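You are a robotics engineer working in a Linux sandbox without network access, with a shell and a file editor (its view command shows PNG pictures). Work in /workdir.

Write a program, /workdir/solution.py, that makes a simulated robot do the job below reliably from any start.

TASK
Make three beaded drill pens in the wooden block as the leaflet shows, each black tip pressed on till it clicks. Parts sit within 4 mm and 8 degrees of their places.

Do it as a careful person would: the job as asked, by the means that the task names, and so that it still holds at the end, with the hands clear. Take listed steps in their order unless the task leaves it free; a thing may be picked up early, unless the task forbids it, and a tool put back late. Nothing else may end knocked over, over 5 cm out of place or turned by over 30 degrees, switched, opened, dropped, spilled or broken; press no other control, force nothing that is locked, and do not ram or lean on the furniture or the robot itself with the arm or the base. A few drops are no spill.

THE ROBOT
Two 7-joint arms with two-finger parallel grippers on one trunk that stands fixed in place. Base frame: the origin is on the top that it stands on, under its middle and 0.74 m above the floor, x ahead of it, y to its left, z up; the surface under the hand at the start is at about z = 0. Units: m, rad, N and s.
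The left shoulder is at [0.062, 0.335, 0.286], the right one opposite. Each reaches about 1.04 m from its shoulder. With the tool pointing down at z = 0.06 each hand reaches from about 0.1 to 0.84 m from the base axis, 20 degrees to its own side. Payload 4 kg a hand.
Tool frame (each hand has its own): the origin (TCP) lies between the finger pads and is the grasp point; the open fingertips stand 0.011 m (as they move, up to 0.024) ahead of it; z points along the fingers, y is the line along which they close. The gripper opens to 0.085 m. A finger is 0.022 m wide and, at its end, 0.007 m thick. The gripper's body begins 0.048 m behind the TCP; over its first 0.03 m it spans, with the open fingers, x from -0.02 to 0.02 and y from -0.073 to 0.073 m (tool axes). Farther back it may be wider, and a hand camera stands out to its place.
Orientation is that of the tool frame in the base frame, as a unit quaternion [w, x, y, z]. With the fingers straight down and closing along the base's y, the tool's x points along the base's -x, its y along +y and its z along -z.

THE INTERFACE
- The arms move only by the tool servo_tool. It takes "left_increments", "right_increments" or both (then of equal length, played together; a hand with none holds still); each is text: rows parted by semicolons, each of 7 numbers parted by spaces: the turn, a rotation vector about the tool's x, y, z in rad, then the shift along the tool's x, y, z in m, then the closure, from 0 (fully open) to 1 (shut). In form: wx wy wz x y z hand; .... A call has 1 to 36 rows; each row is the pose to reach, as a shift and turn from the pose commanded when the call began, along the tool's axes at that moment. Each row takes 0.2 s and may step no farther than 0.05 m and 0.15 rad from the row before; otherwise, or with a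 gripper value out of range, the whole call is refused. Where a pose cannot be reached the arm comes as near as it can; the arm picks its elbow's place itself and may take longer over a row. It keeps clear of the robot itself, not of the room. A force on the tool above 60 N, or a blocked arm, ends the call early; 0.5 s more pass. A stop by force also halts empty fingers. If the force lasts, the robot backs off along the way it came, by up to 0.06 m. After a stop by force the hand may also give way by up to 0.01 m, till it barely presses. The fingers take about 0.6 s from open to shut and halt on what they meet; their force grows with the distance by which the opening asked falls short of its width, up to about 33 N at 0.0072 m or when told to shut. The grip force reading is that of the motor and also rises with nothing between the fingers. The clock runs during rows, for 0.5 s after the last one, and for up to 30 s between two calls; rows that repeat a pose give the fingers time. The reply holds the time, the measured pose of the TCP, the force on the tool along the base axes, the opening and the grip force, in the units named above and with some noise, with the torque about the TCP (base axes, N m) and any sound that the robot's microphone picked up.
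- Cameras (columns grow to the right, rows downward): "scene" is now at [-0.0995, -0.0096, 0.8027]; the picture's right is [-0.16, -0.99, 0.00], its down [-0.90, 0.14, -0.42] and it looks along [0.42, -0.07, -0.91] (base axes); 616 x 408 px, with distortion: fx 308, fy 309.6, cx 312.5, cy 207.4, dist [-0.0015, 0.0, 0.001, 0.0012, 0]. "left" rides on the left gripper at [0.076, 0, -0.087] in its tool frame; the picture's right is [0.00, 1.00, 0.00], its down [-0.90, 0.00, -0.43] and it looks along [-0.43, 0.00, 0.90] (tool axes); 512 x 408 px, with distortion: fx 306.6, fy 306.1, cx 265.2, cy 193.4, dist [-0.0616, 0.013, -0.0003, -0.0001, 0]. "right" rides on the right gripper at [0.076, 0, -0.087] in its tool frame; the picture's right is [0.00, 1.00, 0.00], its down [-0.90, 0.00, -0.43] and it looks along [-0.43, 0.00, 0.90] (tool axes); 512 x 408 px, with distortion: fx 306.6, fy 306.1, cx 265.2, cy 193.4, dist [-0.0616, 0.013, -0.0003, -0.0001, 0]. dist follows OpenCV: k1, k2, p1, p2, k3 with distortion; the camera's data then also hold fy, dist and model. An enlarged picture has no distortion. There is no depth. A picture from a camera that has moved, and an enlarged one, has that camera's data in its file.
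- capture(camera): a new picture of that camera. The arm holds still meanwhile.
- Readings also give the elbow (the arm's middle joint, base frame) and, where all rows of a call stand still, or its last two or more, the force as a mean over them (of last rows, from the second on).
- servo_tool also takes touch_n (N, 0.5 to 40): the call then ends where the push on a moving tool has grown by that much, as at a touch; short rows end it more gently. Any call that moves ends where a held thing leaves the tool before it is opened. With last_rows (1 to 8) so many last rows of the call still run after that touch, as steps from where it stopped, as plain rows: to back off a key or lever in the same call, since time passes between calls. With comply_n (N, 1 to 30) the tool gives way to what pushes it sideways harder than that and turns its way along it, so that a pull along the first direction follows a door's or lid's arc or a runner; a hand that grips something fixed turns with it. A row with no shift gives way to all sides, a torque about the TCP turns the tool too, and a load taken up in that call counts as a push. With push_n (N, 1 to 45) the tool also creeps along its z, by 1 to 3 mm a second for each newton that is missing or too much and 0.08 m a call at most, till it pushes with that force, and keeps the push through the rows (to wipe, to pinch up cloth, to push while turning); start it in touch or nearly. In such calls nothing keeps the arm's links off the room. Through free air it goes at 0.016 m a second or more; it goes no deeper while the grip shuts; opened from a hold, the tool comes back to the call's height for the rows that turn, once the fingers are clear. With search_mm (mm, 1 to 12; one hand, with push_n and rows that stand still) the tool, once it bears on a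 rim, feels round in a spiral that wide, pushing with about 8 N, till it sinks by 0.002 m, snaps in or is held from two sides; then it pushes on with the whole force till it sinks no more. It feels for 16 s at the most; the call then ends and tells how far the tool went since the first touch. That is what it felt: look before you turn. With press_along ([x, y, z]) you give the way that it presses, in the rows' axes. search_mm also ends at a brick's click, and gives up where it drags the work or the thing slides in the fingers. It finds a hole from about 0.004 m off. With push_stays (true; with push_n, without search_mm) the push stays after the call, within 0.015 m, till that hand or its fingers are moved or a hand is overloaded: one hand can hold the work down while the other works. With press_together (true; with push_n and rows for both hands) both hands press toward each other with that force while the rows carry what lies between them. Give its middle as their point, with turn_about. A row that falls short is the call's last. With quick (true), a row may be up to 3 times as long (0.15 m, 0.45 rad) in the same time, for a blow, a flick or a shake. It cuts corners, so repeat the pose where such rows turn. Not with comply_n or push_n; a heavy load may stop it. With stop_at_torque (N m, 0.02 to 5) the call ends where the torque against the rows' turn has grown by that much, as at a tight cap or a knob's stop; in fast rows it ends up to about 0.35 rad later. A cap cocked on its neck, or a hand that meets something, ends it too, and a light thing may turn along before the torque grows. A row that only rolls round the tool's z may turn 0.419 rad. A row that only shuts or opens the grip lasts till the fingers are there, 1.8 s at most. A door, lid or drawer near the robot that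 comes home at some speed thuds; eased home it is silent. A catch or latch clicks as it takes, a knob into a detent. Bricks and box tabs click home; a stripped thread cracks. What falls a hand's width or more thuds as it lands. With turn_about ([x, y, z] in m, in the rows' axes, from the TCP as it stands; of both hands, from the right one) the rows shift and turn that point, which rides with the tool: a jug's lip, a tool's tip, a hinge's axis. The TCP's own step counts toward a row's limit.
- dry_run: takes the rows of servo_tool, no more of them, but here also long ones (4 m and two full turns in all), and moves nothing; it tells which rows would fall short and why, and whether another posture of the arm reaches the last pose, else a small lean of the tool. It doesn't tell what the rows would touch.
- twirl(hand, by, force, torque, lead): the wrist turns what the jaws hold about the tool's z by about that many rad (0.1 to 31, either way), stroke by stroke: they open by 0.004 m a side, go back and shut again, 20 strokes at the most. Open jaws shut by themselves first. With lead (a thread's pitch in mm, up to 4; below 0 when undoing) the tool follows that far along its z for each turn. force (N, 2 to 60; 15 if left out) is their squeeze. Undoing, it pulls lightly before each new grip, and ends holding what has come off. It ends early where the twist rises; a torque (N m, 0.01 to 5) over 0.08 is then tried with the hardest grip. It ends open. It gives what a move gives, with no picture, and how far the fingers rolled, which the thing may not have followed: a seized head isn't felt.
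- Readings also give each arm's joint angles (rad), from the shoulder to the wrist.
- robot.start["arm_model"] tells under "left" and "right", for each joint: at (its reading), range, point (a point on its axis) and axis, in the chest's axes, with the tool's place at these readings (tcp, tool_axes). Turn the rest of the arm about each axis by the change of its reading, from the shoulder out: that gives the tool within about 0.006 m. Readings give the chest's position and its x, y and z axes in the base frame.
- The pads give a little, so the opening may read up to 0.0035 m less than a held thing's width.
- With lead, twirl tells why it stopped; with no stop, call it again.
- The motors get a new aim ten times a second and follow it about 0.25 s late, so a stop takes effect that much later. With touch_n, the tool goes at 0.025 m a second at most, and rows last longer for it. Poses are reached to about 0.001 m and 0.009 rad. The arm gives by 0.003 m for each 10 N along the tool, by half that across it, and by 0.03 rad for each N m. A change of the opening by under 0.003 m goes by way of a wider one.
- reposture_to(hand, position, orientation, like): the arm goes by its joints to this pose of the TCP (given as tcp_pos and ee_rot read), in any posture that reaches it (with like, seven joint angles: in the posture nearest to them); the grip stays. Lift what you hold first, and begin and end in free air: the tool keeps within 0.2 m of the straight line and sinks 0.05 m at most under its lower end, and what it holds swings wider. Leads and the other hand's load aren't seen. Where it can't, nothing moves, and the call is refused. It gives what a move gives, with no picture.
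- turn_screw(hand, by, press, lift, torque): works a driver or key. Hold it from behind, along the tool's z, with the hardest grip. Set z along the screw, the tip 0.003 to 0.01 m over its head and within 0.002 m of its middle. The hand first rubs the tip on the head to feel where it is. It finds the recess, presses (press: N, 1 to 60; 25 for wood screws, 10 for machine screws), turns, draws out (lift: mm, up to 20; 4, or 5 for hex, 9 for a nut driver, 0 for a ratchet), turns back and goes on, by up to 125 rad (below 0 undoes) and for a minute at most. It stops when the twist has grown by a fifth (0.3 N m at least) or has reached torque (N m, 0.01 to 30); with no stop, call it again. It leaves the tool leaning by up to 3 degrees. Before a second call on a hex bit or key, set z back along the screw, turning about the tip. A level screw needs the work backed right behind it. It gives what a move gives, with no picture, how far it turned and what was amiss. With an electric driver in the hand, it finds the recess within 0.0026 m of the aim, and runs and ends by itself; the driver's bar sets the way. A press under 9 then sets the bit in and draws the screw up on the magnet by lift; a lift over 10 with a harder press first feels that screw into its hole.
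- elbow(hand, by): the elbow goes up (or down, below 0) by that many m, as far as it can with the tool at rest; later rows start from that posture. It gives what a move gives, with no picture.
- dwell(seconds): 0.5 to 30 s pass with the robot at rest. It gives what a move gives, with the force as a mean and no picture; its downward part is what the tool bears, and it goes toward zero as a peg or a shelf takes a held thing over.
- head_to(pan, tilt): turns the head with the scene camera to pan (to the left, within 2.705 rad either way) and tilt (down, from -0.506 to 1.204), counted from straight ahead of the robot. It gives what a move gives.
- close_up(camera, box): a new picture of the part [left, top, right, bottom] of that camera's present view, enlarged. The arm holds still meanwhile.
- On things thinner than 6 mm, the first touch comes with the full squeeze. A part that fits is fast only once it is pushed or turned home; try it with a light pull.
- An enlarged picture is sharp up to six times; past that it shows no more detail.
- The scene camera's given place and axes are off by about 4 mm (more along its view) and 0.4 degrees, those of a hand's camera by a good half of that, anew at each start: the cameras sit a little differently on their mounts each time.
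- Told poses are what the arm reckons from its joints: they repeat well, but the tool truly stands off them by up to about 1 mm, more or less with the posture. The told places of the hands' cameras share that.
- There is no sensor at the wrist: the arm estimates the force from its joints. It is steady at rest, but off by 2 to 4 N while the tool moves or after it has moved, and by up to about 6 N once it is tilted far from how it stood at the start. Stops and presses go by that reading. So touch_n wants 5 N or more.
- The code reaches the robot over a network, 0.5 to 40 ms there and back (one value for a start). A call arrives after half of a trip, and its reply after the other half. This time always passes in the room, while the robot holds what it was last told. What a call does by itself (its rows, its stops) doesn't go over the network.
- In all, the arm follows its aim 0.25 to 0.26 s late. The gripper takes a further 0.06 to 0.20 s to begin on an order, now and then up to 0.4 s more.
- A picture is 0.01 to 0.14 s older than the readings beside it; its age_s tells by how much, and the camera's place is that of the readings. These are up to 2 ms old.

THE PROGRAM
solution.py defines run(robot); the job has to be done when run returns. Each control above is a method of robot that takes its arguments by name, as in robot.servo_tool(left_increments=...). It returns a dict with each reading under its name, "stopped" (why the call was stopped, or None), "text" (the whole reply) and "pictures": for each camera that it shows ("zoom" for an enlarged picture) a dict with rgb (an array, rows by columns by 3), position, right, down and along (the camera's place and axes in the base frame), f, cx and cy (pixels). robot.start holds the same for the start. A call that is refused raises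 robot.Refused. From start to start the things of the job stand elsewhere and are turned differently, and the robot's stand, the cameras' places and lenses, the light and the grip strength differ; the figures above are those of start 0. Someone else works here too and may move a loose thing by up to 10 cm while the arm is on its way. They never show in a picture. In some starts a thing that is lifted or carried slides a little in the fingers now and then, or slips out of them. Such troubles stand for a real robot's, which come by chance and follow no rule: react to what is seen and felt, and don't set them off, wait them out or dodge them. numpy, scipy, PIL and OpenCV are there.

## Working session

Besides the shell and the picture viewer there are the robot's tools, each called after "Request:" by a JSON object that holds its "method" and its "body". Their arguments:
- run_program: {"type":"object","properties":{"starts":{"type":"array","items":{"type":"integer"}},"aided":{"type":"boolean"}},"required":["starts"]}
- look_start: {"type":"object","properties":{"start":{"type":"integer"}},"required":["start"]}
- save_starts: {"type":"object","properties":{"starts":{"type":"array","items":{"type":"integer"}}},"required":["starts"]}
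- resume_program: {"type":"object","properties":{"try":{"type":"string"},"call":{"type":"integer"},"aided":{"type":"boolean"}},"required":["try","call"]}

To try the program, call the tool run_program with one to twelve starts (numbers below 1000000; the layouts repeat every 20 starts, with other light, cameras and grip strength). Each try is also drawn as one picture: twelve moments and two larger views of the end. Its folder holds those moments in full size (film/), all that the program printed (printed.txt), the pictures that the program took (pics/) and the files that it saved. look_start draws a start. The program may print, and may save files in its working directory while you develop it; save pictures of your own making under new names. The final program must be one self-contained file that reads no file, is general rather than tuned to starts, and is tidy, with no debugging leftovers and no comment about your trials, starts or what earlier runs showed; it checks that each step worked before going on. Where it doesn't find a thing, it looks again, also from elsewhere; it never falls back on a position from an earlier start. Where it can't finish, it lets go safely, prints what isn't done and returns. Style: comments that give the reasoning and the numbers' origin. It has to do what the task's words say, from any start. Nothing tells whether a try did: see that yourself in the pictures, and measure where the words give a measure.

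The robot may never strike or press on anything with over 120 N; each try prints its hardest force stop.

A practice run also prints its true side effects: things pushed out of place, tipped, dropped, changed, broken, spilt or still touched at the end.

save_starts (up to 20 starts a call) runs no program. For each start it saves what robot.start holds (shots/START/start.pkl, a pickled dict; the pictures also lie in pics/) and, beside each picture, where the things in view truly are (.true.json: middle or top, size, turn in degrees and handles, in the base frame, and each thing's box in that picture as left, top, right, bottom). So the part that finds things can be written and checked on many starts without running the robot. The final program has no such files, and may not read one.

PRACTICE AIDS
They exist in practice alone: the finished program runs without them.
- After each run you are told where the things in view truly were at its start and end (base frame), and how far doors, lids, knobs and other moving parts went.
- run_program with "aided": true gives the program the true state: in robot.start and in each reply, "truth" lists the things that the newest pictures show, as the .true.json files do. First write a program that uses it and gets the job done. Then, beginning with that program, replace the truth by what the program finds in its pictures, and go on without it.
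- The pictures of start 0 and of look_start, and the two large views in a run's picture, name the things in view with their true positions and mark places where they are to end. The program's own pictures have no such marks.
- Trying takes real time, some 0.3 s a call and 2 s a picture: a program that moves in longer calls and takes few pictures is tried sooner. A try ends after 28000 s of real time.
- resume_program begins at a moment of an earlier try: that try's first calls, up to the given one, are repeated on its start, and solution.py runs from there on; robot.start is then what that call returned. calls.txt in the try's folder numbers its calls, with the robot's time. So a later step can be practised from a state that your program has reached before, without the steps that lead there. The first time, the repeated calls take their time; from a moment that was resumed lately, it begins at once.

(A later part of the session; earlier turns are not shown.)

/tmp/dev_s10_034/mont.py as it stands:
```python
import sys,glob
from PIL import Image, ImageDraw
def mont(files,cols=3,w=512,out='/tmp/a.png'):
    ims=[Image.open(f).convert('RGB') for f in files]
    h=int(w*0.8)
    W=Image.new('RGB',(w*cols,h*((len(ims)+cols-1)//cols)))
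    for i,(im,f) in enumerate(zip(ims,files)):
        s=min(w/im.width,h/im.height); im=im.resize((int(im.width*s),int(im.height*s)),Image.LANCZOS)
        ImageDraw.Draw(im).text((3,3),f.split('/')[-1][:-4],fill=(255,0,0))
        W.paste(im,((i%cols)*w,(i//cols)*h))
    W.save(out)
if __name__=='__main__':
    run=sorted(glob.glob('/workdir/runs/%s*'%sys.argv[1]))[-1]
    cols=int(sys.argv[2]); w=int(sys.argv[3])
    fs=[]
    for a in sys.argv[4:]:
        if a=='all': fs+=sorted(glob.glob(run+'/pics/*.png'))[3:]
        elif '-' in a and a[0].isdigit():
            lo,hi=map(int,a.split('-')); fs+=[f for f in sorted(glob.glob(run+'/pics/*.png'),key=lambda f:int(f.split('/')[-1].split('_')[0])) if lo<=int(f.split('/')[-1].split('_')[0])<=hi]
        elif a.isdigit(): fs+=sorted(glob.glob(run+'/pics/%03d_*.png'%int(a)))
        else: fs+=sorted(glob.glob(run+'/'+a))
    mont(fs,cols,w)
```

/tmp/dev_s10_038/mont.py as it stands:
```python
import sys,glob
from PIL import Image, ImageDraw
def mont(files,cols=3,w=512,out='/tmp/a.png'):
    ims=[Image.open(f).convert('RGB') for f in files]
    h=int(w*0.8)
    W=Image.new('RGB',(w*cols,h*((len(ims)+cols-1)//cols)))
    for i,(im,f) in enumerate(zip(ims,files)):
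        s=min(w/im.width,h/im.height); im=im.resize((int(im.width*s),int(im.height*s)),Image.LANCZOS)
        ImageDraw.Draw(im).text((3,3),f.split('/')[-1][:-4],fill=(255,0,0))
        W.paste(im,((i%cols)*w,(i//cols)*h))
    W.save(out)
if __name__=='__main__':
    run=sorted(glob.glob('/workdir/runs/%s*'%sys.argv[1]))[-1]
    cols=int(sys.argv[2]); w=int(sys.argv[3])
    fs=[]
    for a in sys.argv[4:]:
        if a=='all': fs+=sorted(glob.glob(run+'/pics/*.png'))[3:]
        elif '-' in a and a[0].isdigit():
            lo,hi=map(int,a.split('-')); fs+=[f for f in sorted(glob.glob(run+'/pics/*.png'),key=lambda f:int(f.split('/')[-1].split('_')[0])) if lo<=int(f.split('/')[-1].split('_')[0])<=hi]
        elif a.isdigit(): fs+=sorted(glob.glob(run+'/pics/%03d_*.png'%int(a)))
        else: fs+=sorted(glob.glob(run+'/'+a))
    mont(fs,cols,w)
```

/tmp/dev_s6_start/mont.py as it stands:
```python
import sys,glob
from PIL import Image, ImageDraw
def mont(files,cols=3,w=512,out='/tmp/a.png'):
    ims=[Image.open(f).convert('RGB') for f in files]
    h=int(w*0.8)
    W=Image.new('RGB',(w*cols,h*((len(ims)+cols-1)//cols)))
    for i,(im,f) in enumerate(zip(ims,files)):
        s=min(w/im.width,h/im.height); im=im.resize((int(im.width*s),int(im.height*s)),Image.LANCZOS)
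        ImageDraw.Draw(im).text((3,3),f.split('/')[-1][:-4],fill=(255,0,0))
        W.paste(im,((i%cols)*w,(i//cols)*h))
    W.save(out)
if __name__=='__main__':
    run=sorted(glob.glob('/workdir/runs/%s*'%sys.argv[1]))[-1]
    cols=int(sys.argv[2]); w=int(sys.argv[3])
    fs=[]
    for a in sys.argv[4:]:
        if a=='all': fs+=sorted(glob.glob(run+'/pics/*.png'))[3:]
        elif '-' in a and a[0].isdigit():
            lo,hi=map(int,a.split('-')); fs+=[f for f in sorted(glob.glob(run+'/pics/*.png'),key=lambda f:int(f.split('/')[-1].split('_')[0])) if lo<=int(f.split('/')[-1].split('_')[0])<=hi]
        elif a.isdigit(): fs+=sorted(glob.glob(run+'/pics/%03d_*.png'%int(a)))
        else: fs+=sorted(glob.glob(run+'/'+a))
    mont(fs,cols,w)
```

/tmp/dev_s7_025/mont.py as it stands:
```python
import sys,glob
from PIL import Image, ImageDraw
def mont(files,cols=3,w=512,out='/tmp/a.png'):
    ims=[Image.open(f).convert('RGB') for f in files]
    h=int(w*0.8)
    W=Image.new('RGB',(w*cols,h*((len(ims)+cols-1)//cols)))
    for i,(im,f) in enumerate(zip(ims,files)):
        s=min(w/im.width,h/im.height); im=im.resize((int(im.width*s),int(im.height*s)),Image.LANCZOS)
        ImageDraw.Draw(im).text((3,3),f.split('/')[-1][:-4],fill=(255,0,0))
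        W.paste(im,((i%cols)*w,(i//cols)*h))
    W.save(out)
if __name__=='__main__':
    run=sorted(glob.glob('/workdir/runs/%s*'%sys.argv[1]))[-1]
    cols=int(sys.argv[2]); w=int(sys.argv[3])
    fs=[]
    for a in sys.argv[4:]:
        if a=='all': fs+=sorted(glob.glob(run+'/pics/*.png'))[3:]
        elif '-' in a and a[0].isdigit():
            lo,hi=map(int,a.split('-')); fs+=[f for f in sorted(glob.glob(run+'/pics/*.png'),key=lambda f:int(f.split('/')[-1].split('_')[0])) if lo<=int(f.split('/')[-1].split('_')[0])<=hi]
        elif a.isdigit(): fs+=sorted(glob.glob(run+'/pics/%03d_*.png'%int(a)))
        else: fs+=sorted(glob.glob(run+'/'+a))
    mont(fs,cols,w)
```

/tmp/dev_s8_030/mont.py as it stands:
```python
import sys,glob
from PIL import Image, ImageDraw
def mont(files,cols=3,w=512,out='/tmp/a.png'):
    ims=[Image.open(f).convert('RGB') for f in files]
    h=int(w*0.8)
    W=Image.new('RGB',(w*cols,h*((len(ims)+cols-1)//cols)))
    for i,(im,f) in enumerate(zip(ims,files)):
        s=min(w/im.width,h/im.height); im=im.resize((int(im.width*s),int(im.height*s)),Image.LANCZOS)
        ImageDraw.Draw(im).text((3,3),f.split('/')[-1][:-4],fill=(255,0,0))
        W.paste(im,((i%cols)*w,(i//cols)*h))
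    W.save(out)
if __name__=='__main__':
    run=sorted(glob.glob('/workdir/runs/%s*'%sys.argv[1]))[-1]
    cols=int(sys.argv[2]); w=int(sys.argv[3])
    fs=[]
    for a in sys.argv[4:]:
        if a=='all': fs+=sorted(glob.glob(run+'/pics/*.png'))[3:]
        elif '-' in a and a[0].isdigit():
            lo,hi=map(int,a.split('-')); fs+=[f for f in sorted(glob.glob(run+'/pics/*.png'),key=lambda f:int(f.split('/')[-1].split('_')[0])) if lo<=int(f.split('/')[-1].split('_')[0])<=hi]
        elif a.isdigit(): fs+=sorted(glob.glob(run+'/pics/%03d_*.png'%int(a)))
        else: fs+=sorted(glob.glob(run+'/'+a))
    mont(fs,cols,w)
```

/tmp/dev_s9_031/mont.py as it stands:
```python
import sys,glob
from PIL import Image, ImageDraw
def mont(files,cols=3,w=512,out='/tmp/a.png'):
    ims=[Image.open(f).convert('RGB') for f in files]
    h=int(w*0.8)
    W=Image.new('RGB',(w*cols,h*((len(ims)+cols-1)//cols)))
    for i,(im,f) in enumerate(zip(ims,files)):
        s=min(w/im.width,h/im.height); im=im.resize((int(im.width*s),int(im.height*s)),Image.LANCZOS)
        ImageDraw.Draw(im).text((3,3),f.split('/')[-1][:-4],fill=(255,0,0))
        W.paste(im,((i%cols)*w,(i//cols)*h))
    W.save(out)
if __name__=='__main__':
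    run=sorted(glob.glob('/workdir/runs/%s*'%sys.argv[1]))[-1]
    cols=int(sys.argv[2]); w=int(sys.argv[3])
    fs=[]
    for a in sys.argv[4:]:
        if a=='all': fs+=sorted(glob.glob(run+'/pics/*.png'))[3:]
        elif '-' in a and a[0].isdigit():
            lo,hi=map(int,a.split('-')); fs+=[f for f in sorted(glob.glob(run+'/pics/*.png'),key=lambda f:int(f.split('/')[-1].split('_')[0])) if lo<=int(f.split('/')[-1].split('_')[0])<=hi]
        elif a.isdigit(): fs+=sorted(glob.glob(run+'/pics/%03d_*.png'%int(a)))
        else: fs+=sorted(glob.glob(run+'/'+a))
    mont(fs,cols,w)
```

```bash
cd /workdir; sed -n '610,730p' runs/039_start142/calls.txt | awk '{printf "%s %s %s | ", $1,$2,$4}'; echo; ls runs/039_start142/pics | grep png | sort -n | tail -50 | tr '\n' ' '; ls runs/039_start142 runs/039_start142/film; cat runs/039_start142/pics/000_right.json
```

```text
610 724.1 servo_tool | 611 724.8 servo_tool | 612 725.5 servo_tool | 613 727.0 servo_tool | 614 727.0 close_up | 615 728.9 servo_tool | 616 731.2 servo_tool | 617 731.9 servo_tool | 618 732.6 servo_tool | 619 733.3 servo_tool | 620 734.9 servo_tool | 621 739.1 servo_tool | 622 740.1 servo_tool | 623 741.0 servo_tool | 624 742.0 servo_tool | 625 743.0 servo_tool | 626 743.9 servo_tool | 627 744.9 servo_tool | 628 745.8 servo_tool | 629 746.8 servo_tool | 630 747.7 servo_tool | 631 749.4 servo_tool | 632 750.5 servo_tool | 633 752.0 servo_tool | 634 752.8 servo_tool | 635 753.7 servo_tool | 636 756.1 reposture_to | 637 756.8 servo_tool | 638 756.8 capture | 639 756.9 close_up | 640 756.9 close_up | 641 756.9 close_up | 642 756.9 close_up | 643 757.0 close_up | 644 757.0 close_up | 645 757.0 close_up | 646 757.0 close_up | 647 757.0 close_up | 648 757.1 close_up | 649 757.1 close_up | 650 757.1 close_up | 651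 775.4 servo_tool | 652 778.9 reposture_to | 653 781.5 reposture_to | 654 784.1 reposture_to | 655 786.8 reposture_to | 656 789.4 reposture_to | 657 790.9 servo_tool | 658 791.6 servo_tool | 659 792.3 servo_tool | 660 793.0 servo_tool | 661 793.0 close_up | 662 794.7 servo_tool | 663 797.0 servo_tool | 664 797.7 servo_tool | 665 798.5 servo_tool | 666 799.2 servo_tool | 667 800.1 servo_tool | 668 801.6 servo_tool | 669 801.7 dry_run | 670 805.6 servo_tool | 671 807.0 servo_tool | 672 807.7 servo_tool | 673 808.4 servo_tool | 674 808.4 close_up | 675 808.8 close_up | 676 809.8 servo_tool | 677 810.5 servo_tool | 678 812.4 servo_tool | 679 813.1 servo_tool | 680 813.9 servo_tool | 681 815.2 servo_tool | 682 816.7 servo_tool | 683 817.4 servo_tool | 684 817.4 close_up | 685 820.0 dry_run | 686 821.9 servo_tool | 687 822.7 servo_tool | 688 823.4 servo_tool | 689 824.1 servo_tool | 690 824.1 close_up | 691 834.4 servo_tool | 692 836.7 servo_tool | 693 837.4 servo_tool | 694 838.1 servo_tool | 695 838.8 servo_tool | 696 839.9 servo_tool | 697 841.2 servo_tool | 698 841.3 dry_run | 699 843.1 servo_tool | 700 843.9 servo_tool | 701 844.6 servo_tool | 702 845.3 servo_tool | 703 845.3 close_up | 704 846.3 servo_tool | 705 847.0 servo_tool | 706 847.7 servo_tool | 707 848.4 servo_tool | 708 850.7 servo_tool | 709 851.8 servo_tool | 710 853.3 servo_tool | 711 854.0 servo_tool | 712 854.7 dry_run | 713 860.0 servo_tool | 714 860.0 dry_run | 715 862.7 servo_tool | 716 863.4 servo_tool | 717 864.1 servo_tool | 718 864.8 servo_tool | 719 864.8 close_up | 720 866.9 servo_tool | 721 869.2 servo_tool | 722 870.0 servo_tool | 723 870.7 servo_tool | 724 871.4 servo_tool | 725 872.3 servo_tool | 726 873.8 servo_tool | 727 875.3 servo_tool | 728 877.9 reposture_to | 729 880.4 reposture_to | 730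 882.9 reposture_to | 
470_zoom.png 471_zoom.png 481_zoom.png 493_zoom.png 507_zoom.png 508_zoom.png 517_zoom.png 529_zoom.png 542_zoom.png 543_zoom.png 552_zoom.png 559_zoom.png 572_zoom.png 573_zoom.png 582_zoom.png 589_zoom.png 597_zoom.png 610_zoom.png 611_zoom.png 620_zoom.png 627_zoom.png 640_zoom.png 641_zoom.png 653_zoom.png 660_zoom.png 684_scene.png 685_zoom.png 686_zoom.png 687_zoom.png 688_zoom.png 689_zoom.png 690_zoom.png 691_zoom.png 692_zoom.png 693_zoom.png 694_zoom.png 695_zoom.png 696_zoom.png 707_zoom.png 721_zoom.png 722_zoom.png 731_zoom.png 737_zoom.png 751_zoom.png 767_zoom.png 786_zoom.png 800_zoom.png 816_zoom.png 817_zoom.png 832_zoom.png runs/039_start142:
calls.txt
film
film.png
pics
printed.txt
solution.py

runs/039_start142/film:
00_0s.png
01_26s.png
02_81s.png
03_124s.png
04_173s.png
05_242s.png
06_309s.png
07_430s.png
08_590s.png
09_727s.png
10_840s.png
11_945s.png
{"position": [0.362, -0.1419, 0.3666], "right": [0.0009, 1.0, 0.0002], "down": [0.9032, -0.001, 0.4292], "along": [0.4292, -0.0002, -0.9032], "f": 306.6, "cx": 265.2, "cy": 193.4, "fy": 306.1, "dist": [-0.0616, 0.013, -0.0003, -0.0001, 0], "model": "radial", "age_s": 0.067}
```

```bash
cd /workdir; cat dev/p6_plan.py
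```

```text
# ------------------------------------------------------------------------------------------------
# Choosing a hand, a hold and a way to put the part down. Costs are in rough units of risk.
# ------------------------------------------------------------------------------------------------

FINGER_GAP = 0.0045     # between each open pad and the part; camera and arm together err by about 1 mm
RELEASE_GAP = 0.0035    # the same when it is let go
TIGHT = 8.5             # a plan of this cost holds by a pad's corner and has hardly a millimetre of room
STANDOFF = 0.045        # from this far back the camera sees the part well ahead of the fingertips


@dataclass
class Goal:
    """Poses to choose from for a held part: its seat on a pen, or spots to set it down for a better hold."""
    shape: Shape
    spots: np.ndarray
    pen: int = None
    fall: float = 0         # it is let go so much higher than usual

    def __post_init__(self):
        # Each spot stands for all the turns, and for both ends, that are as good.
        step = self.shape.period if self.shape.period and self.pen is not None else np.radians(15)
        turns = pose(rotation=turn(Z, np.arange(0, 2 * np.pi - 1e-6, step)))
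        if self.shape.reversible:
            turns = np.concatenate([turns, turns @ pose(rotation=turn(X, np.pi))])
        self.spots = (np.reshape(self.spots, (-1, 1, 4, 4)) @ turns).reshape(-1, 4, 4)

    @property
    def rise(self):
        """How far above the spot the part is brought first: high enough to see what it goes onto."""
        if self.pen is None:
            return 0.03
        top = BLOCK_TOP if self.shape is BARREL else ROD_TOP
        return top + 0.010 + self.shape.radius - self.shape.foot - self.spots[0, 2, 3]

    @property
    def mouth(self):
        """Where the close fit begins: the hole in the block, the top of the barrel's body, or the rod's."""
        height = BLOCK_TOP if self.shape is BARREL else BODY_TOP if self.shape is GRIP else ROD_TOP
        return np.append(self.spots[0, :2, 3], height)

    @property
    def entry(self):
        """How far above its seat the part is then. A barrel's nib and cone go in first."""
        return self.mouth[2] - self.shape.foot - self.spots[0, 2, 3] - 0.0143 * (self.shape is BARREL)

    def tools(self, hold, slack=0):
        """The tool poses that put a part there that is held in this way. At a pen the hand's camera has to
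        see the part from the side, and a tip has to be pressed along the fingers."""
        tools, give = self.spots @ np.linalg.inv(hold), 50 * slack
        tilts = tilt_of(tools) - give
        if self.pen is None:
            return tools[(tilts < np.radians(58)) & (np.abs(tools[:, 2, 1]) < 0.4 + give)]
        sight = tools[:, 2, :3] @ unit(0.02 * Z - CAMERA_AT)
        seen = (sight > -0.945 - give / 3) & (sight < 0.1 + give) | (self.shape is BARREL)
        return tools[seen & (tilts < np.radians(20 if self.shape is TIP else 92))]


@dataclass
class Plan:
    hand: str
    pick: np.ndarray        # the tool's pose when the fingers shut
    width: float            # of what they shut on
    opening: float          # before that
    goal: Goal
    cost: float
    lever: np.ndarray = ()  # poses that pry the part loose before it is lifted


def tilt_of(tools):
    return np.arccos(np.clip(-tools[..., 2, 2], -1, 1))


def standoff(tools, by=STANDOFF):
    return shifted(tools, -by * tools[..., :3, 2])


def within_pad(across, back):
    """How far inside a pad's rounded outline a point lies that is so far behind the fingertips."""
    beyond = np.stack([np.abs(across) - 0.0066, 0.0044 - back], -1)
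    return 0.0044 - np.linalg.norm(np.maximum(beyond, 0), axis=-1) - np.minimum(beyond.max(-1), 0)


def holds(part, stretch):
    """Tool poses that take the part by its sides, their costs and kinds, and the width that they shut on.
    The spin is that of the closing line about the part's axis, the slant that of the fingers against it.
    Holds are of one kind if the part then sits alike in the hand; the slant is a kind's first number."""
    shape, (width, low, high) = part.shape, stretch
    spins, slants = np.radians(grid((0, 360, 7.5 if shape.period else 10), (-180, 180, 15 if part.upright else 5)))
    rotations = part.frame[:3, :3] @ tool_rotation(spins, slants)
    rolls = np.arcsin(np.abs(rotations[:, 2, 1]).clip(max=1))
    phases = np.abs(wrap((spins + np.pi / 2) / shape.period - 0.5, 1)) if shape.period else 0 * spins
    costs = 2 * rolls + 2 * tilt_of(rotations)
    if shape.kind == "bead":        # it would turn in the fingers till they have two flats
        costs += 3 * phases
    keep = (tilt_of(rotations) < np.radians(56)) & (rolls < np.radians(23))
    rotations, slants, phases, costs = rotations[keep], slants[keep], phases[keep], costs[keep]

    # Where the middle of the part's stretch lies on the pads, and how much of the stretch they then touch.
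    across, back = (values[:, None] for values in grid((-0.008, 0.009, 0.002), (-0.004, 0.011, 0.0015)))
    length = high - low
    along = np.linspace(-0.5, 0.5, 15)[:, None, None] * length
    axis = part.axis @ rotations
    inside = within_pad(across + along * axis[:, 0], back - along * axis[:, 2])
    touched = np.clip(inside / 0.002, 0, 1).mean(0) * length / min(length, 0.012)
    costs = costs + 3 * np.maximum(1 - touched, 0) + 400 * np.maximum(0.006 - inside.max(0), 0) + 60 * np.abs(across)
    place, way = np.nonzero((touched > 0.5) & (inside.max(0) > 0.0025))
    on_pad = np.column_stack([across, 0 * across, fingertips(width) - back])[place]
    middle = part.position + (low + high) / 2 * part.axis
    tools = pose(middle - np.einsum("nij,nj->ni", rotations[way], on_pad), rotations[way])
    return tools, costs[place, way], np.column_stack([slants[way], phases[way].round(2), place]), width


def clasps(part, bearing):
    """The same for a level closing line at this bearing, however the part lies to it. Each pad has to
    reach the part's outermost points on its side, and both have to cover its middle."""
    line, points = turn(Z, bearing) @ X, apply(part.frame, part.shape.corners) - part.position
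    along = points @ line
    sides, tilts = grid((-np.pi / 2, 2, np.pi), (-0.9, 1, 0.15))
    rotations = tool_rotation(bearing + sides, tilts)
    across, back = (values[:, None] for values in grid((-0.008, 0.009, 0.002), (0.002, 0.011, 0.0015)))
    inside = within_pad(across, back)
    for outermost in (points[along < along.min() + 0.001], points[along > along.max() - 0.001]):
        x, _, z = (outermost @ rotations).T[:, :, None]
        inside = np.minimum(inside, within_pad(across + x, back - z).max(0))
    place, way = np.nonzero(inside > 0.0015)
    on_pad = np.column_stack([across, 0 * across, fingertips(np.ptp(along)) - back])[place]
    middle = part.position + (along.min() + along.max()) / 2 * line
    tools = pose(middle - np.einsum("nij,nj->ni", rotations[way], on_pad), rotations[way])
    costs = 2 * tilt_of(tools) + 400 * np.maximum(0.006 - inside[place, way], 0)
    return tools, costs, np.column_stack([way, 0 * way, place]), np.ptp(along)


def pose_costs(hand, stages, solids, slack=0):
    """The cost of each of many ways to work, given as stages of tool poses and the hand's spheres there;
    infinite where one is out of reach or touches something. Also the joints at the first stage."""
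    solved = [inverse(hand, tools) for tools, _ in stages]
    spare = np.min([spare for _, spare in solved], axis=0)
    room = np.where(spare > -30 * slack, 0.004, -1.0)
    for (tools, spheres), (joints, _) in zip(stages, solved):
        alive = room > -slack
        room[alive] = np.minimum(room[alive], room_at(hand, tools[alive], joints[alive], spheres, solids, 0.004).min(0))
    costs = 2.5 * (1 - room / 0.004) ** 2 + 4 * np.maximum(0.2 - spare, 0)
    return np.where(room > -slack, costs, np.inf), solved[0][0]


def pick_costs(hand, part, tools, width, opening, solids, slack):
    shut, opened = hand_spheres(width), hand_spheres(opening)
    line_of_sight = np.linspace([0, 0, STANDOFF + 0.02], CAMERA_AT, 24)[2:-8]
    looking = np.vstack([opened, np.column_stack([line_of_sight, np.zeros((len(line_of_sight), 2))])])
    thicker = [solid for solid in part.shape.solids(part.frame)
               if part.shape is BARREL and solid.half[0] > width / 2 + 0.002]
    return pose_costs(hand, [
        (tools, shut), (tools, opened), (standoff(tools, 0.012), opened), (standoff(tools, 0.026), opened),
        (standoff(tools), looking), (shifted(tools, 0.04 * Z), opened)], solids + thicker, slack)


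def placings(hand, goal, hold, width, solids, slack=0):
    """The tool poses for putting down a part that is held in this way, with their costs and joints."""
    tools, shut, opened = goal.tools(hold, slack), hand_spheres(width), hand_spheres(width + 2 * RELEASE_GAP)
    costs, joints = pose_costs(
        hand, [(standoff(shifted(tools, goal.fall * Z), back), opened) for back in (0, 0.02, STANDOFF)] +
        [(shifted(tools, up * Z), shut) for up in np.linspace(goal.fall, goal.rise, 4)], solids, slack)
    return tools, costs + 1.5 * tilt_of(tools), joints


def within_reach(hand, tools, bounds, solids):
    """The holds that are worth a closer test, the cheapest first. Those of one rotation lie within 12 mm
    of each other, so one of them tells whether the arm and the bulk of the hand have room."""
    order = np.argsort(bounds)[:np.isfinite(bounds).sum()]
    _, first, alike = np.unique(tools[order, :3, :3].reshape(-1, 9) @ np.sqrt(np.arange(2, 11)),
                                return_index=True, return_inverse=True)
    spheres, samples = hand_spheres(0.02), tools[order[first]]
    joints, spare = inverse(hand, samples)
    room = room_at(hand, samples, joints, spheres[spheres[:, 3] > 0.02], solids, 0).min(0)
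    return order[((spare > -0.05) & (room > -0.012))[alike]]


def best_plan(arms, part, choice, goal, hands=HANDS, slack=0, inertia=0.25):
    """The cheapest hold that also lets the part be brought to its goal, or None. Holds are tried in the
    order of the least that they can cost, so the search can stop soon after the first that works."""
    tools, own_costs, kinds, width = choice
    in_hand, bounds = np.linalg.inv(tools) @ part.frame, own_costs.copy()
    for slant, first in zip(*np.unique(kinds[:, 0], return_index=True)):
        bounds[kinds[:, 0] == slant] += 1.5 * tilt_of(goal.tools(in_hand[first])).min(initial=np.inf)
    if goal.pen is not None and part.shape is not BARREL:       # the rod must stay clear of the palm
        rod = in_hand[:, :3, 3] - np.sign(in_hand[:, 2:3, 2]) * in_hand[:, :3, 2] * (ROD_TOP - goal.spots[0, 2, 3])
        bounds[(rod[:, 2] < -0.044) & (np.abs(rod[:, 0]) < 0.025)] = np.inf
    solids = {hand: arms.obstacles(hand, part, resting=True) for hand in hands}
    queues = {hand: within_reach(hand, tools, bounds, solids[hand]) for hand in hands}
    best = Plan(None, None, width, width + 2 * (FINGER_GAP - 2 * slack), goal, 100)
    onward, failures = {}, Counter()
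    while True:
        options = []
        for hand, queue in queues.items():
            hopeless = [slant for (whose, slant), count in failures.items() if whose == hand and count > 12]
            batch, queues[hand] = np.split(
                queue[(bounds[queue] < best.cost - 1) & ~np.isin(kinds[queue, 0], hopeless)], [400])
            costs, joints = pick_costs(hand, part, tools[batch], width, best.opening, solids[hand], slack)
            costs += inertia * np.abs(joints - inverse(hand, arms.tool(hand))[0]).max(-1) + 0.4 * arms.rests(hand)
            options += zip(costs + bounds[batch], costs + own_costs[batch], [hand] * len(batch), batch, joints)
        if not options:
            return best if best.hand else None
        for bound, cost, hand, i, joints in sorted(options, key=lambda option: option[0]):
            if bound > best.cost - 0.3:
                break
            if failures[hand, kinds[i, 0]] > 12:
                continue
            kind = (hand, *kinds[i])
            if kind not in onward:
                onward[kind] = placings(hand, goal, in_hand[i], width, solids[hand])
                failures[hand, kinds[i, 0]] += not np.isfinite(onward[kind][1]).any()
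            places, costs, joints_there = onward[kind]
            costs = cost + costs + 0.25 * np.abs(joints_there - joints).max(-1)
            if costs.min(initial=np.inf) < best.cost - 0.2:
                laden = np.vstack([hand_spheres(width), part.shape.spheres(in_hand[i])])
                above = shifted(places[costs.argmin()], goal.rise * Z)
                if (arms.has_way(hand, standoff(tools[i]), best.opening)
                        and route(hand, shifted(tools[i], 0.04 * Z), above, laden, solids[hand]) is not None):
                    best = replace(best, hand=hand, pick=tools[i], cost=costs.min())
                else:
                    failures[hand, kinds[i, 0]] += 3


def first_plan(arms, part, goals, **options):
    """The plan for the first of the goals that has one, and by the first stretch that has one."""
    plans = (best_plan(arms, part, holds(part, stretch), goal, **options)
             for goal in goals for stretch in part.shape.stretches)
    return next(filter(None, plans), None)


def free_places(bench, part):
    """A few places on the board to set a part down: roomy ones, and of those the ones near the block."""
    x, y = grid((-0.07, 0.135, 0.02), (-0.36, 0.37, 0.02))
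    points = apply(bench.frame, np.column_stack([x, y, 0 * x + BOARD_TOP]))
    in_the_way = [solid for solid in bench.solids(part) + TRUNK if solid.frame[2, 3] > BOARD_TOP]
    room = np.min([solid.distance(points + 0.006 * Z) for solid in in_the_way], axis=0)
    merit, places = np.minimum(room, 0.06) - 0.05 * np.hypot(x - 0.06, y), []
    for i in np.argsort(-merit):
        if room[i] > 0.025 and all(np.linalg.norm(points[i] - place) > 0.1 for place in places):
            places.append(points[i])
    return places[:3]


def standing_spots(bench, part):
    return [pose(place - part.shape.foot * Z) for place in free_places(bench, part)] if part.shape is not BARREL else []


def lying_spots(bench, part):
    if part.shape is BARREL:
        return [way for way in bench.frame @ RACK
                if all(gap(way, known.frame)[0] > 0.045 for known in bench.loose if known is not part)]
    return [pose(place + part.shape.width / 2 * Z, turn(Z, bearing) @ frame_along(X, Z))
            for place in free_places(bench, part)[:2]
            for bearing in np.arange(0, np.pi if part.shape.reversible else 6.2, np.pi / 4)]


def onward_goals(bench, part, pen):
    """Where a part may go next if it can be tipped up on the way: onto its pen, or else to stand. A short
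    part that is tipped up has a corner of the pads below it, so it has to slip down the last few mm."""
    shape, spots = part.shape, standing_spots(bench, part)
    tipped = not part.upright and shape.length < 0.03
    goals = [Goal(shape, bench.seat(pen, shape), pen, 0.004 * (tipped and shape is not TIP))]
    return goals + [Goal(shape, spots, fall=0.0065 * tipped)] if spots and not part.upright else goals


def prying_plan(arms, part):
    """A part that stands askew on one of the board's pins is jammed: a straight pull would lift the board.
    Tipped 40 degrees over the far edge of its foot it comes free; the pads face that way, so that it
    can't swing between them. Then it is set down elsewhere. None if the part isn't jammed."""
    shape, foot = part.shape, part.position * [1, 1, 0]
    off = min(foot - apply(arms.bench.frame, PINS), key=np.linalg.norm)
    if not part.upright or not 0.003 < np.linalg.norm(off) < shape.radius:
        return None
    opening, goal = shape.width + 2 * FINGER_GAP, Goal(shape, standing_spots(arms.bench, part))
    shares, plans = np.linspace(0, 1, 21), []
    for skew, side in zip(*grid((-0.8, 0.9, 0.4), (-np.pi / 2, 2, np.pi))):
        bearing = np.arctan2(off[1], off[0]) + skew
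        axes = turn(Z, bearing)
        edge = foot + BOARD_TOP * Z + shape.radius * axes[:, 0]
        # The edge rises by 3 mm meanwhile, which keeps the outer finger off the board.
        lever = pose(edge + np.outer(shares, 0.003 * Z), turn(axes[:, 1], 0.7 * shares)) @ pose(
            foot - edge + (BOARD_TOP + 0.0045 + fingertips(shape.width)) * Z, tool_rotation(bearing + side))
        for hand in HANDS:
            solids = [solid for solid in arms.obstacles(hand, part, resting=True) if solid.top > 0.016]
            cost = (pose_costs(hand, [(lever, hand_spheres(opening))], solids)[0].max() + 5 * abs(skew)
                    + 0.4 * gap(arms.tool(hand), lever[0])[1] + 0.4 * arms.rests(hand))
            plans.append(Plan(hand, lever[0], shape.width, opening, goal, cost, lever[1:]))
    return next((plan for plan in sorted(plans, key=lambda plan: plan.cost)
                 if plan.cost < np.inf and arms.has_way(plan.hand, standoff(plan.pick), opening)), None)


def fetching_plan(arms, part, **options):
    """A part that has rolled against an edge leaves no room for a finger on that side. It is taken by its
    ends, or as nearly so as there is room for, and laid down in the open. None if that can't be done."""
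    height = part.position[2] - apply(part.frame, part.shape.corners)[:, 2].min()
    spots = [pose(place + height * Z, turn(Z, bearing) @ part.frame[:3, :3])
             for place in free_places(arms.bench, part) for bearing in np.arange(0, 6.2, np.pi / 4)]
    if part.upright or part.shape is BARREL or not spots:
        return None
    goal, lengthwise = Goal(part.shape, spots, fall=0.001), np.arctan2(part.axis[1], part.axis[0])
    plans = (best_plan(arms, part, clasps(part, lengthwise + skew), goal, **options)
             for skew in sorted(np.arange(-1.2, 1.3, 0.2), key=abs))
    return next(filter(None, plans), None)


def plan_for(arms, part, pen, **options):
    """The plan that gets the part onto the pen, by way of another resting place if that is safer; or None."""
    bench = arms.bench
    direct = prying_plan(arms, part) or first_plan(arms, part, onward_goals(bench, part, pen), **options)
    if direct and (direct.cost < TIGHT or len(direct.lever)):
        return direct
    frame, rated = part.frame, []
    for part.frame in (standing_spots if part.upright else lying_spots)(bench, part):
        plan = first_plan(arms, part, onward_goals(bench, part, pen))
        rated += [(plan.cost, part.frame)] if plan and plan.cost < (direct.cost - 2 if direct else np.inf) else []
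    part.frame = frame
    spots = [spot for cost, spot in rated if cost < min(cost for cost, _ in rated) + 1]
    detour = first_plan(arms, part, [Goal(part.shape, spots)], **options) if spots else None
    return min(filter(None, (direct, detour)), key=lambda plan: plan.cost, default=None)


def cramped_plan(arms, part, pen):
    """What is left to try where there is no plan: another hold, or less room round the fingers."""
    return (fetching_plan(arms, part) or plan_for(arms, part, pen, slack=SLACK)
            or fetching_plan(arms, part, slack=SLACK))


def viewpoints(arms, point, distance, hands=HANDS, across=np.zeros(3)):
    """Hands and tool poses, the handiest first, that have the camera look at the point from this far;
    if a direction is given, then across it rather than along it."""
    rotations = tool_rotation(*grid((0, 6.2, np.pi / 12), (-0.45, 0.7, 0.225)))
    rotations = rotations[rotations[:, 2] @ CAMERA_LOOKS < -0.6]
    tools = pose(point - rotations @ (CAMERA_AT + distance * CAMERA_LOOKS), rotations)
    options = []
    for hand in hands:
        solids = arms.obstacles(hand, resting=True)
        costs, joints = pose_costs(hand, [(tools, hand_spheres(0.03) + [0, 0, 0, 0, 0.008])], solids)
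        costs += 2 * tilt_of(tools) + 0.4 * np.abs(joints - inverse(hand, arms.tool(hand))[0]).max(-1)
        costs += 5 * np.abs(rotations @ CAMERA_LOOKS @ across)
        free = np.flatnonzero(np.isfinite(costs))
        if len(free):
            beside = [solid for solid in solids if solid.distance(point) > 0.005]
            free = free[~hidden(apply(tools[free], [CAMERA_AT])[:, 0], point, beside)]
        options += [(costs[i] + 0.5 * arms.rests(hand), hand, tools[i]) for i in free]
    return [option[1:] for option in sorted(options, key=lambda option: option[0])]
```

```bash
cd /workdir; python dev/mont.py 039_start142 3 600 653 660 684 'film/09*' 707; for f in 653 660 707; do cat runs/039_start142/pics/${f}_zoom.json; echo; done; ls runs | grep -E "start(2|22|42|62|82|102|122|142)$"; ls runs/039_start139/pics; ls shots | tr '\n' ' '
```

```text
{"position": [0.282, 0.3147, 0.2684], "right": [0.9898, -0.1426, -0.005], "down": [-0.106, -0.7588, 0.6427], "along": [-0.0955, -0.6355, -0.7661], "f": 1388.4, "cx": 229.5, "cy": 192.9, "age_s": 0.069}
{"position": [0.3552, -0.0042, 0.1703], "right": [0.9141, -0.4055, 0.0078], "down": [-0.3688, -0.8229, 0.4323], "along": [-0.1689, -0.398, -0.9017], "f": 1476.2, "cx": 227.7, "cy": 182.3, "age_s": 0.088}
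{"position": [0.232, -0.1812, 0.138], "right": [0.8362, -0.5484, 0.0077], "down": [-0.421, -0.6329, 0.6499], "along": [-0.3514, -0.5467, -0.76], "f": 1434.8, "cx": 230.9, "cy": 232.4, "age_s": 0.069}
011_start2
015_start2
016_start22
017_start22
018_start22
019_start22
022_start2
023_start2
024_start2
025_start42
030_start62
031_start82
034_start102
036_start102
037_start2
038_start122
039_start142
000_left.json
000_left.png
000_right.json
000_right.png
000_scene.json
000_scene.png
002_scene.json
002_scene.png
004_scene.json
004_scene.png
006_scene.json
006_scene.png
0 1 10 11 12 13 14 15 16 17 18 19 2 3 30 37 4 5 6 7 8 9 
```

View /tmp/a.png

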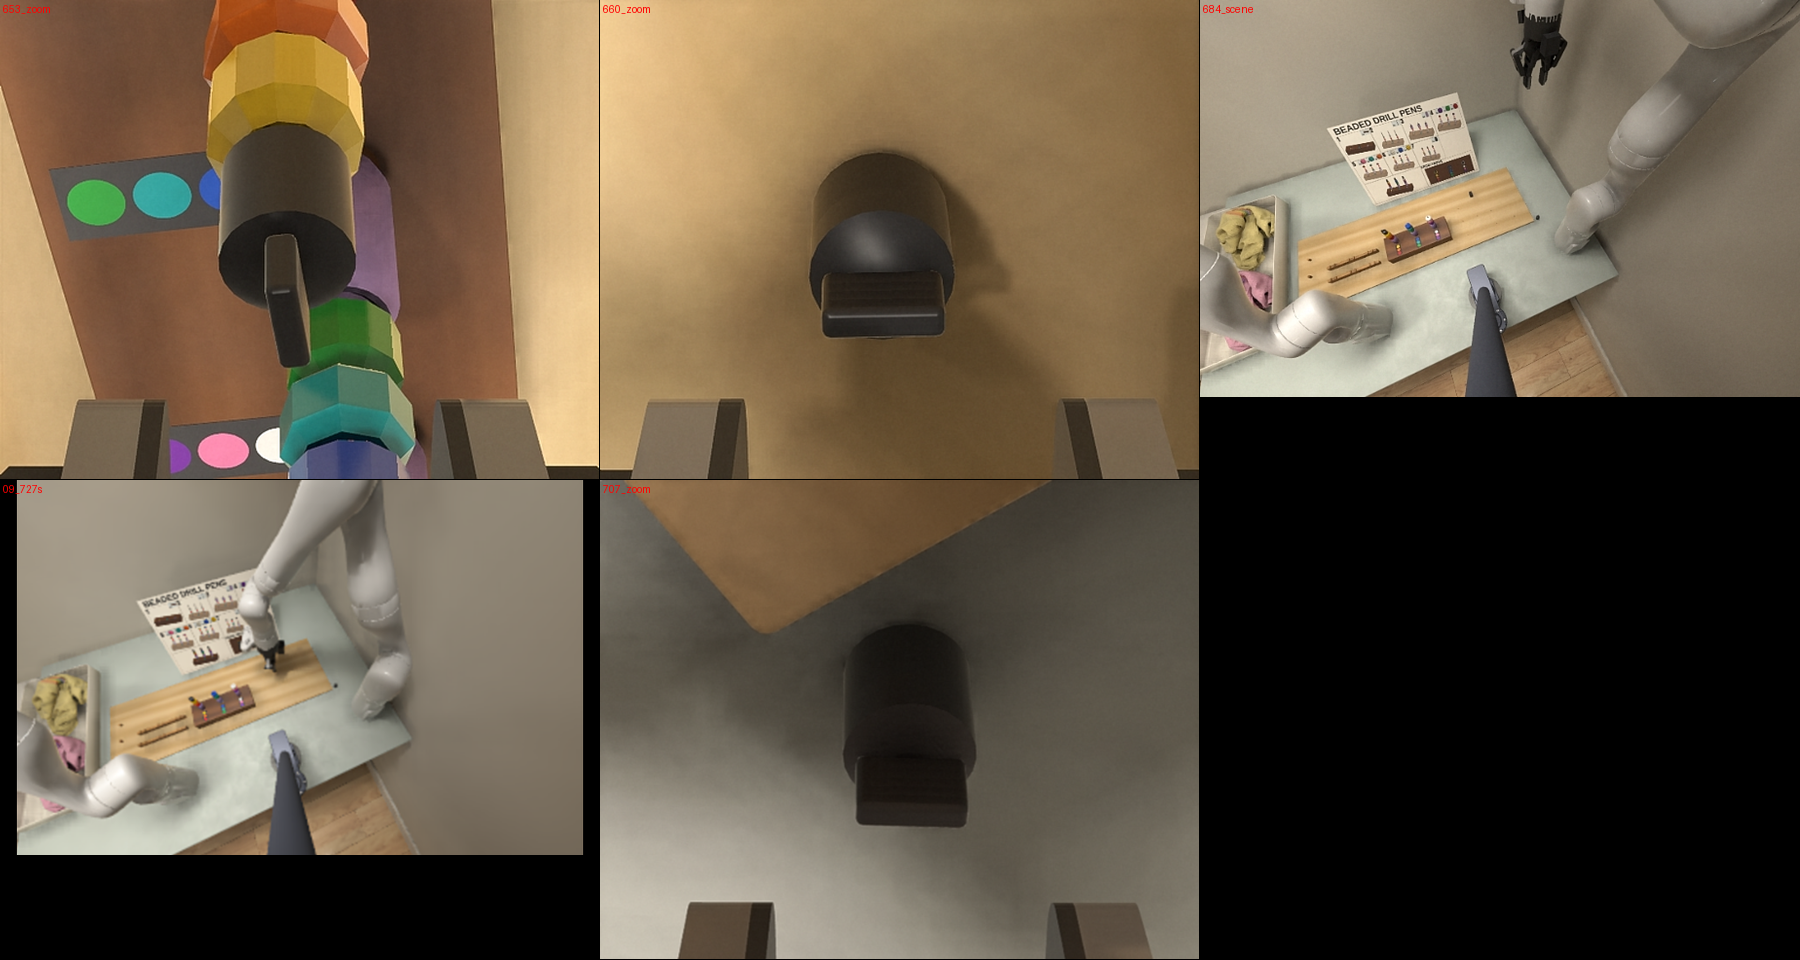

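Request:
{"method": "save_starts", "body": {"starts": [1000,1001,1002,1003,1004,1005,1006,1007,1008,1009,1010,1011,1012,1013,1014,1015,1016,1017,1018,1019]}}

```text
shots/1000: start.pkl, pics/000_scene.true.json, pics/000_right.true.json, pics/000_left.true.json
shots/1001: start.pkl, pics/000_scene.true.json, pics/000_right.true.json, pics/000_left.true.json
shots/1002: start.pkl, pics/000_scene.true.json, pics/000_right.true.json, pics/000_left.true.json
shots/1003: start.pkl, pics/000_scene.true.json, pics/000_right.true.json, pics/000_left.true.json
shots/1004: start.pkl, pics/000_scene.true.json, pics/000_right.true.json, pics/000_left.true.json
shots/1005: start.pkl, pics/000_scene.true.json, pics/000_right.true.json, pics/000_left.true.json
shots/1006: start.pkl, pics/000_scene.true.json, pics/000_right.true.json, pics/000_left.true.json
shots/1007: start.pkl, pics/000_scene.true.json, pics/000_right.true.json, pics/000_left.true.json
shots/1008: start.pkl, pics/000_scene.true.json, pics/000_right.true.json, pics/000_left.true.json
shots/1009: start.pkl, pics/000_scene.true.json, pics/000_right.true.json, pics/000_left.true.json
shots/1010: start.pkl, pics/000_scene.true.json, pics/000_right.true.json, pics/000_left.true.json
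shots/1011: start.pkl, pics/000_scene.true.json, pics/000_right.true.json, pics/000_left.true.json
shots/1012: start.pkl, pics/000_scene.true.json, pics/000_right.true.json, pics/000_left.true.json
shots/1013: start.pkl, pics/000_scene.true.json, pics/000_right.true.json, pics/000_left.true.json
shots/1014: start.pkl, pics/000_scene.true.json, pics/000_right.true.json, pics/000_left.true.json
shots/1015: start.pkl, pics/000_scene.true.json, pics/000_right.true.json, pics/000_left.true.json
shots/1016: start.pkl, pics/000_scene.true.json, pics/000_right.true.json, pics/000_left.true.json
shots/1017: start.pkl, pics/000_scene.true.json, pics/000_right.true.json, pics/000_left.true.json
shots/1018: start.pkl, pics/000_scene.true.json, pics/000_right.true.json, pics/000_left.true.json
shots/1019: start.pkl, pics/000_scene.true.json, pics/000_right.true.json, pics/000_left.true.json
```

```bash
cd /workdir; grep -l "blocked" runs/*/printed.txt runs/*/trace.txt 2>/dev/null; grep -h "blocked" runs/0[2-3]*/trace.txt | cut -c1-220 | head -20; sed -n '596,614p' runs/039_start142/calls.txt | awk '{printf "%s %s %s | ", $1,$2,$4}'; echo; cat dev/drops.py | head -70; grep -rn '"elbow"\|\.elbow(' dev/*.py runs/*/solution.py | head -5; nproc
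```

```text
runs/039_start142/printed.txt
596 709.6 close_up | 597 710.6 servo_tool | 598 711.3 servo_tool | 599 712.0 servo_tool | 600 712.7 servo_tool | 601 714.6 servo_tool | 602 715.3 servo_tool | 603 716.0 servo_tool | 604 716.8 servo_tool | 605 718.3 servo_tool | 606 719.8 servo_tool | 607 720.5 servo_tool | 608 720.5 close_up | 609 721.2 dry_run | 610 724.1 servo_tool | 611 724.8 servo_tool | 612 725.5 servo_tool | 613 727.0 servo_tool | 614 727.0 close_up | 
# random resting places of a dropped part, to exercise the planner
exec(open('/workdir/dev/off.py').read())
import os
WORLDS=pickle.load(open('/tmp/worlds.pkl','rb')) if os.path.exists('/tmp/worlds.pkl') else {}
def cached(n):
    if n not in WORLDS:
        b=world(n).bench; WORLDS[n]=(b.frame,b.leaflet,[(p.colour,p.frame) for p in b.loose])
    F,L,ps=WORLDS[n]; arms=Arms(Fake(n)); arms.bench=Bench(F,F,L,[Part(c,f.copy()) for c,f in ps])
    arms.rest_poses={h:shifted(REST[h],F[1,3]*Y) for h in HANDS}
    for h in HANDS: setq(arms,h,arms.rest_poses[h])
    return arms
def case(seed):
    r=np.random.default_rng(seed); n=int(r.integers(20)); arms=cached(n); b=arms.bench
    s,pen=int(r.integers(1,6)),int(r.integers(3))
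    for i,step in enumerate(STEPS[:s+1]):
        for p,c in enumerate(step):
            if i<s or p<=pen:
                q=next((q for q in b.loose if q.colour==c),None)
                if q: b.loose.remove(q)
                if i<s or p<pen: b.pens[p].append(Part(c,b.seat(p,SHAPE_OF[c])))
    c=STEPS[s][pen]; sh=SHAPE_OF[c]; solids=b.solids()+TRUNK
    while True:
        u=r.random(); slope=np.pi/2 if u<0.3 else np.pi/4 if u<0.37 and sh.kind=='bead' else 0
        yaw=r.random()*2*np.pi if r.random()<0.6 else r.integers(4)*np.pi/2+r.normal()*0.05
        R=turn(Z,yaw)@turn(Y,-slope)@frame_along(X,Z)@turn(Z,sh.period/2 if sh is not TIP else r.random()*3)
        pts=sh.model.points[::5]@R.T
        def rest(xy):
            p=np.append(xy,0); floor=max(k[1][2] for k in (BLOCK,BOARD,TABLE) if b.over(k,p) or k is TABLE)
            f=pose(p+(floor-pts[:,2].min())*Z,R); q=pts+f[:3,3]
            ok=b.over(TABLE,p,-0.01) and all(s.distance(q).min()>0.0002 for s in solids if s.top>floor+0.002)
            return f if ok else None
        xy=b.point(r.normal(0.04,0.09),r.normal(-0.03,0.2),0)[:2]; f=rest(xy)
        if f is None: continue
        if slope==0 or r.random()<0.3:
            way=turn(Z,yaw)[:2,1]*r.choice([-1,1])
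            for _ in range(int(r.exponential(120))):
                g=rest(xy+0.001*way)
                if g is None:
                    on=[k for k in (BLOCK,BOARD) if b.over(k,np.append(xy,0))]
                    if on and not b.over(on[0],np.append(xy+0.001*way,0)) and rest(xy+0.013*way) is not None: xy=xy+0.012*way; f=rest(xy+0.001*way); continue
                    break
                xy=xy+0.001*way; f=g
        break
    part=Part(c,f); b.loose.append(part)
    return arms,part,pen,n
if __name__=='__main__' and len(sys.argv)>1 and sys.argv[1]=='init':
    for n in range(20): cached(n)
    pickle.dump(WORLDS,open('/tmp/worlds.pkl','wb'))
2
```

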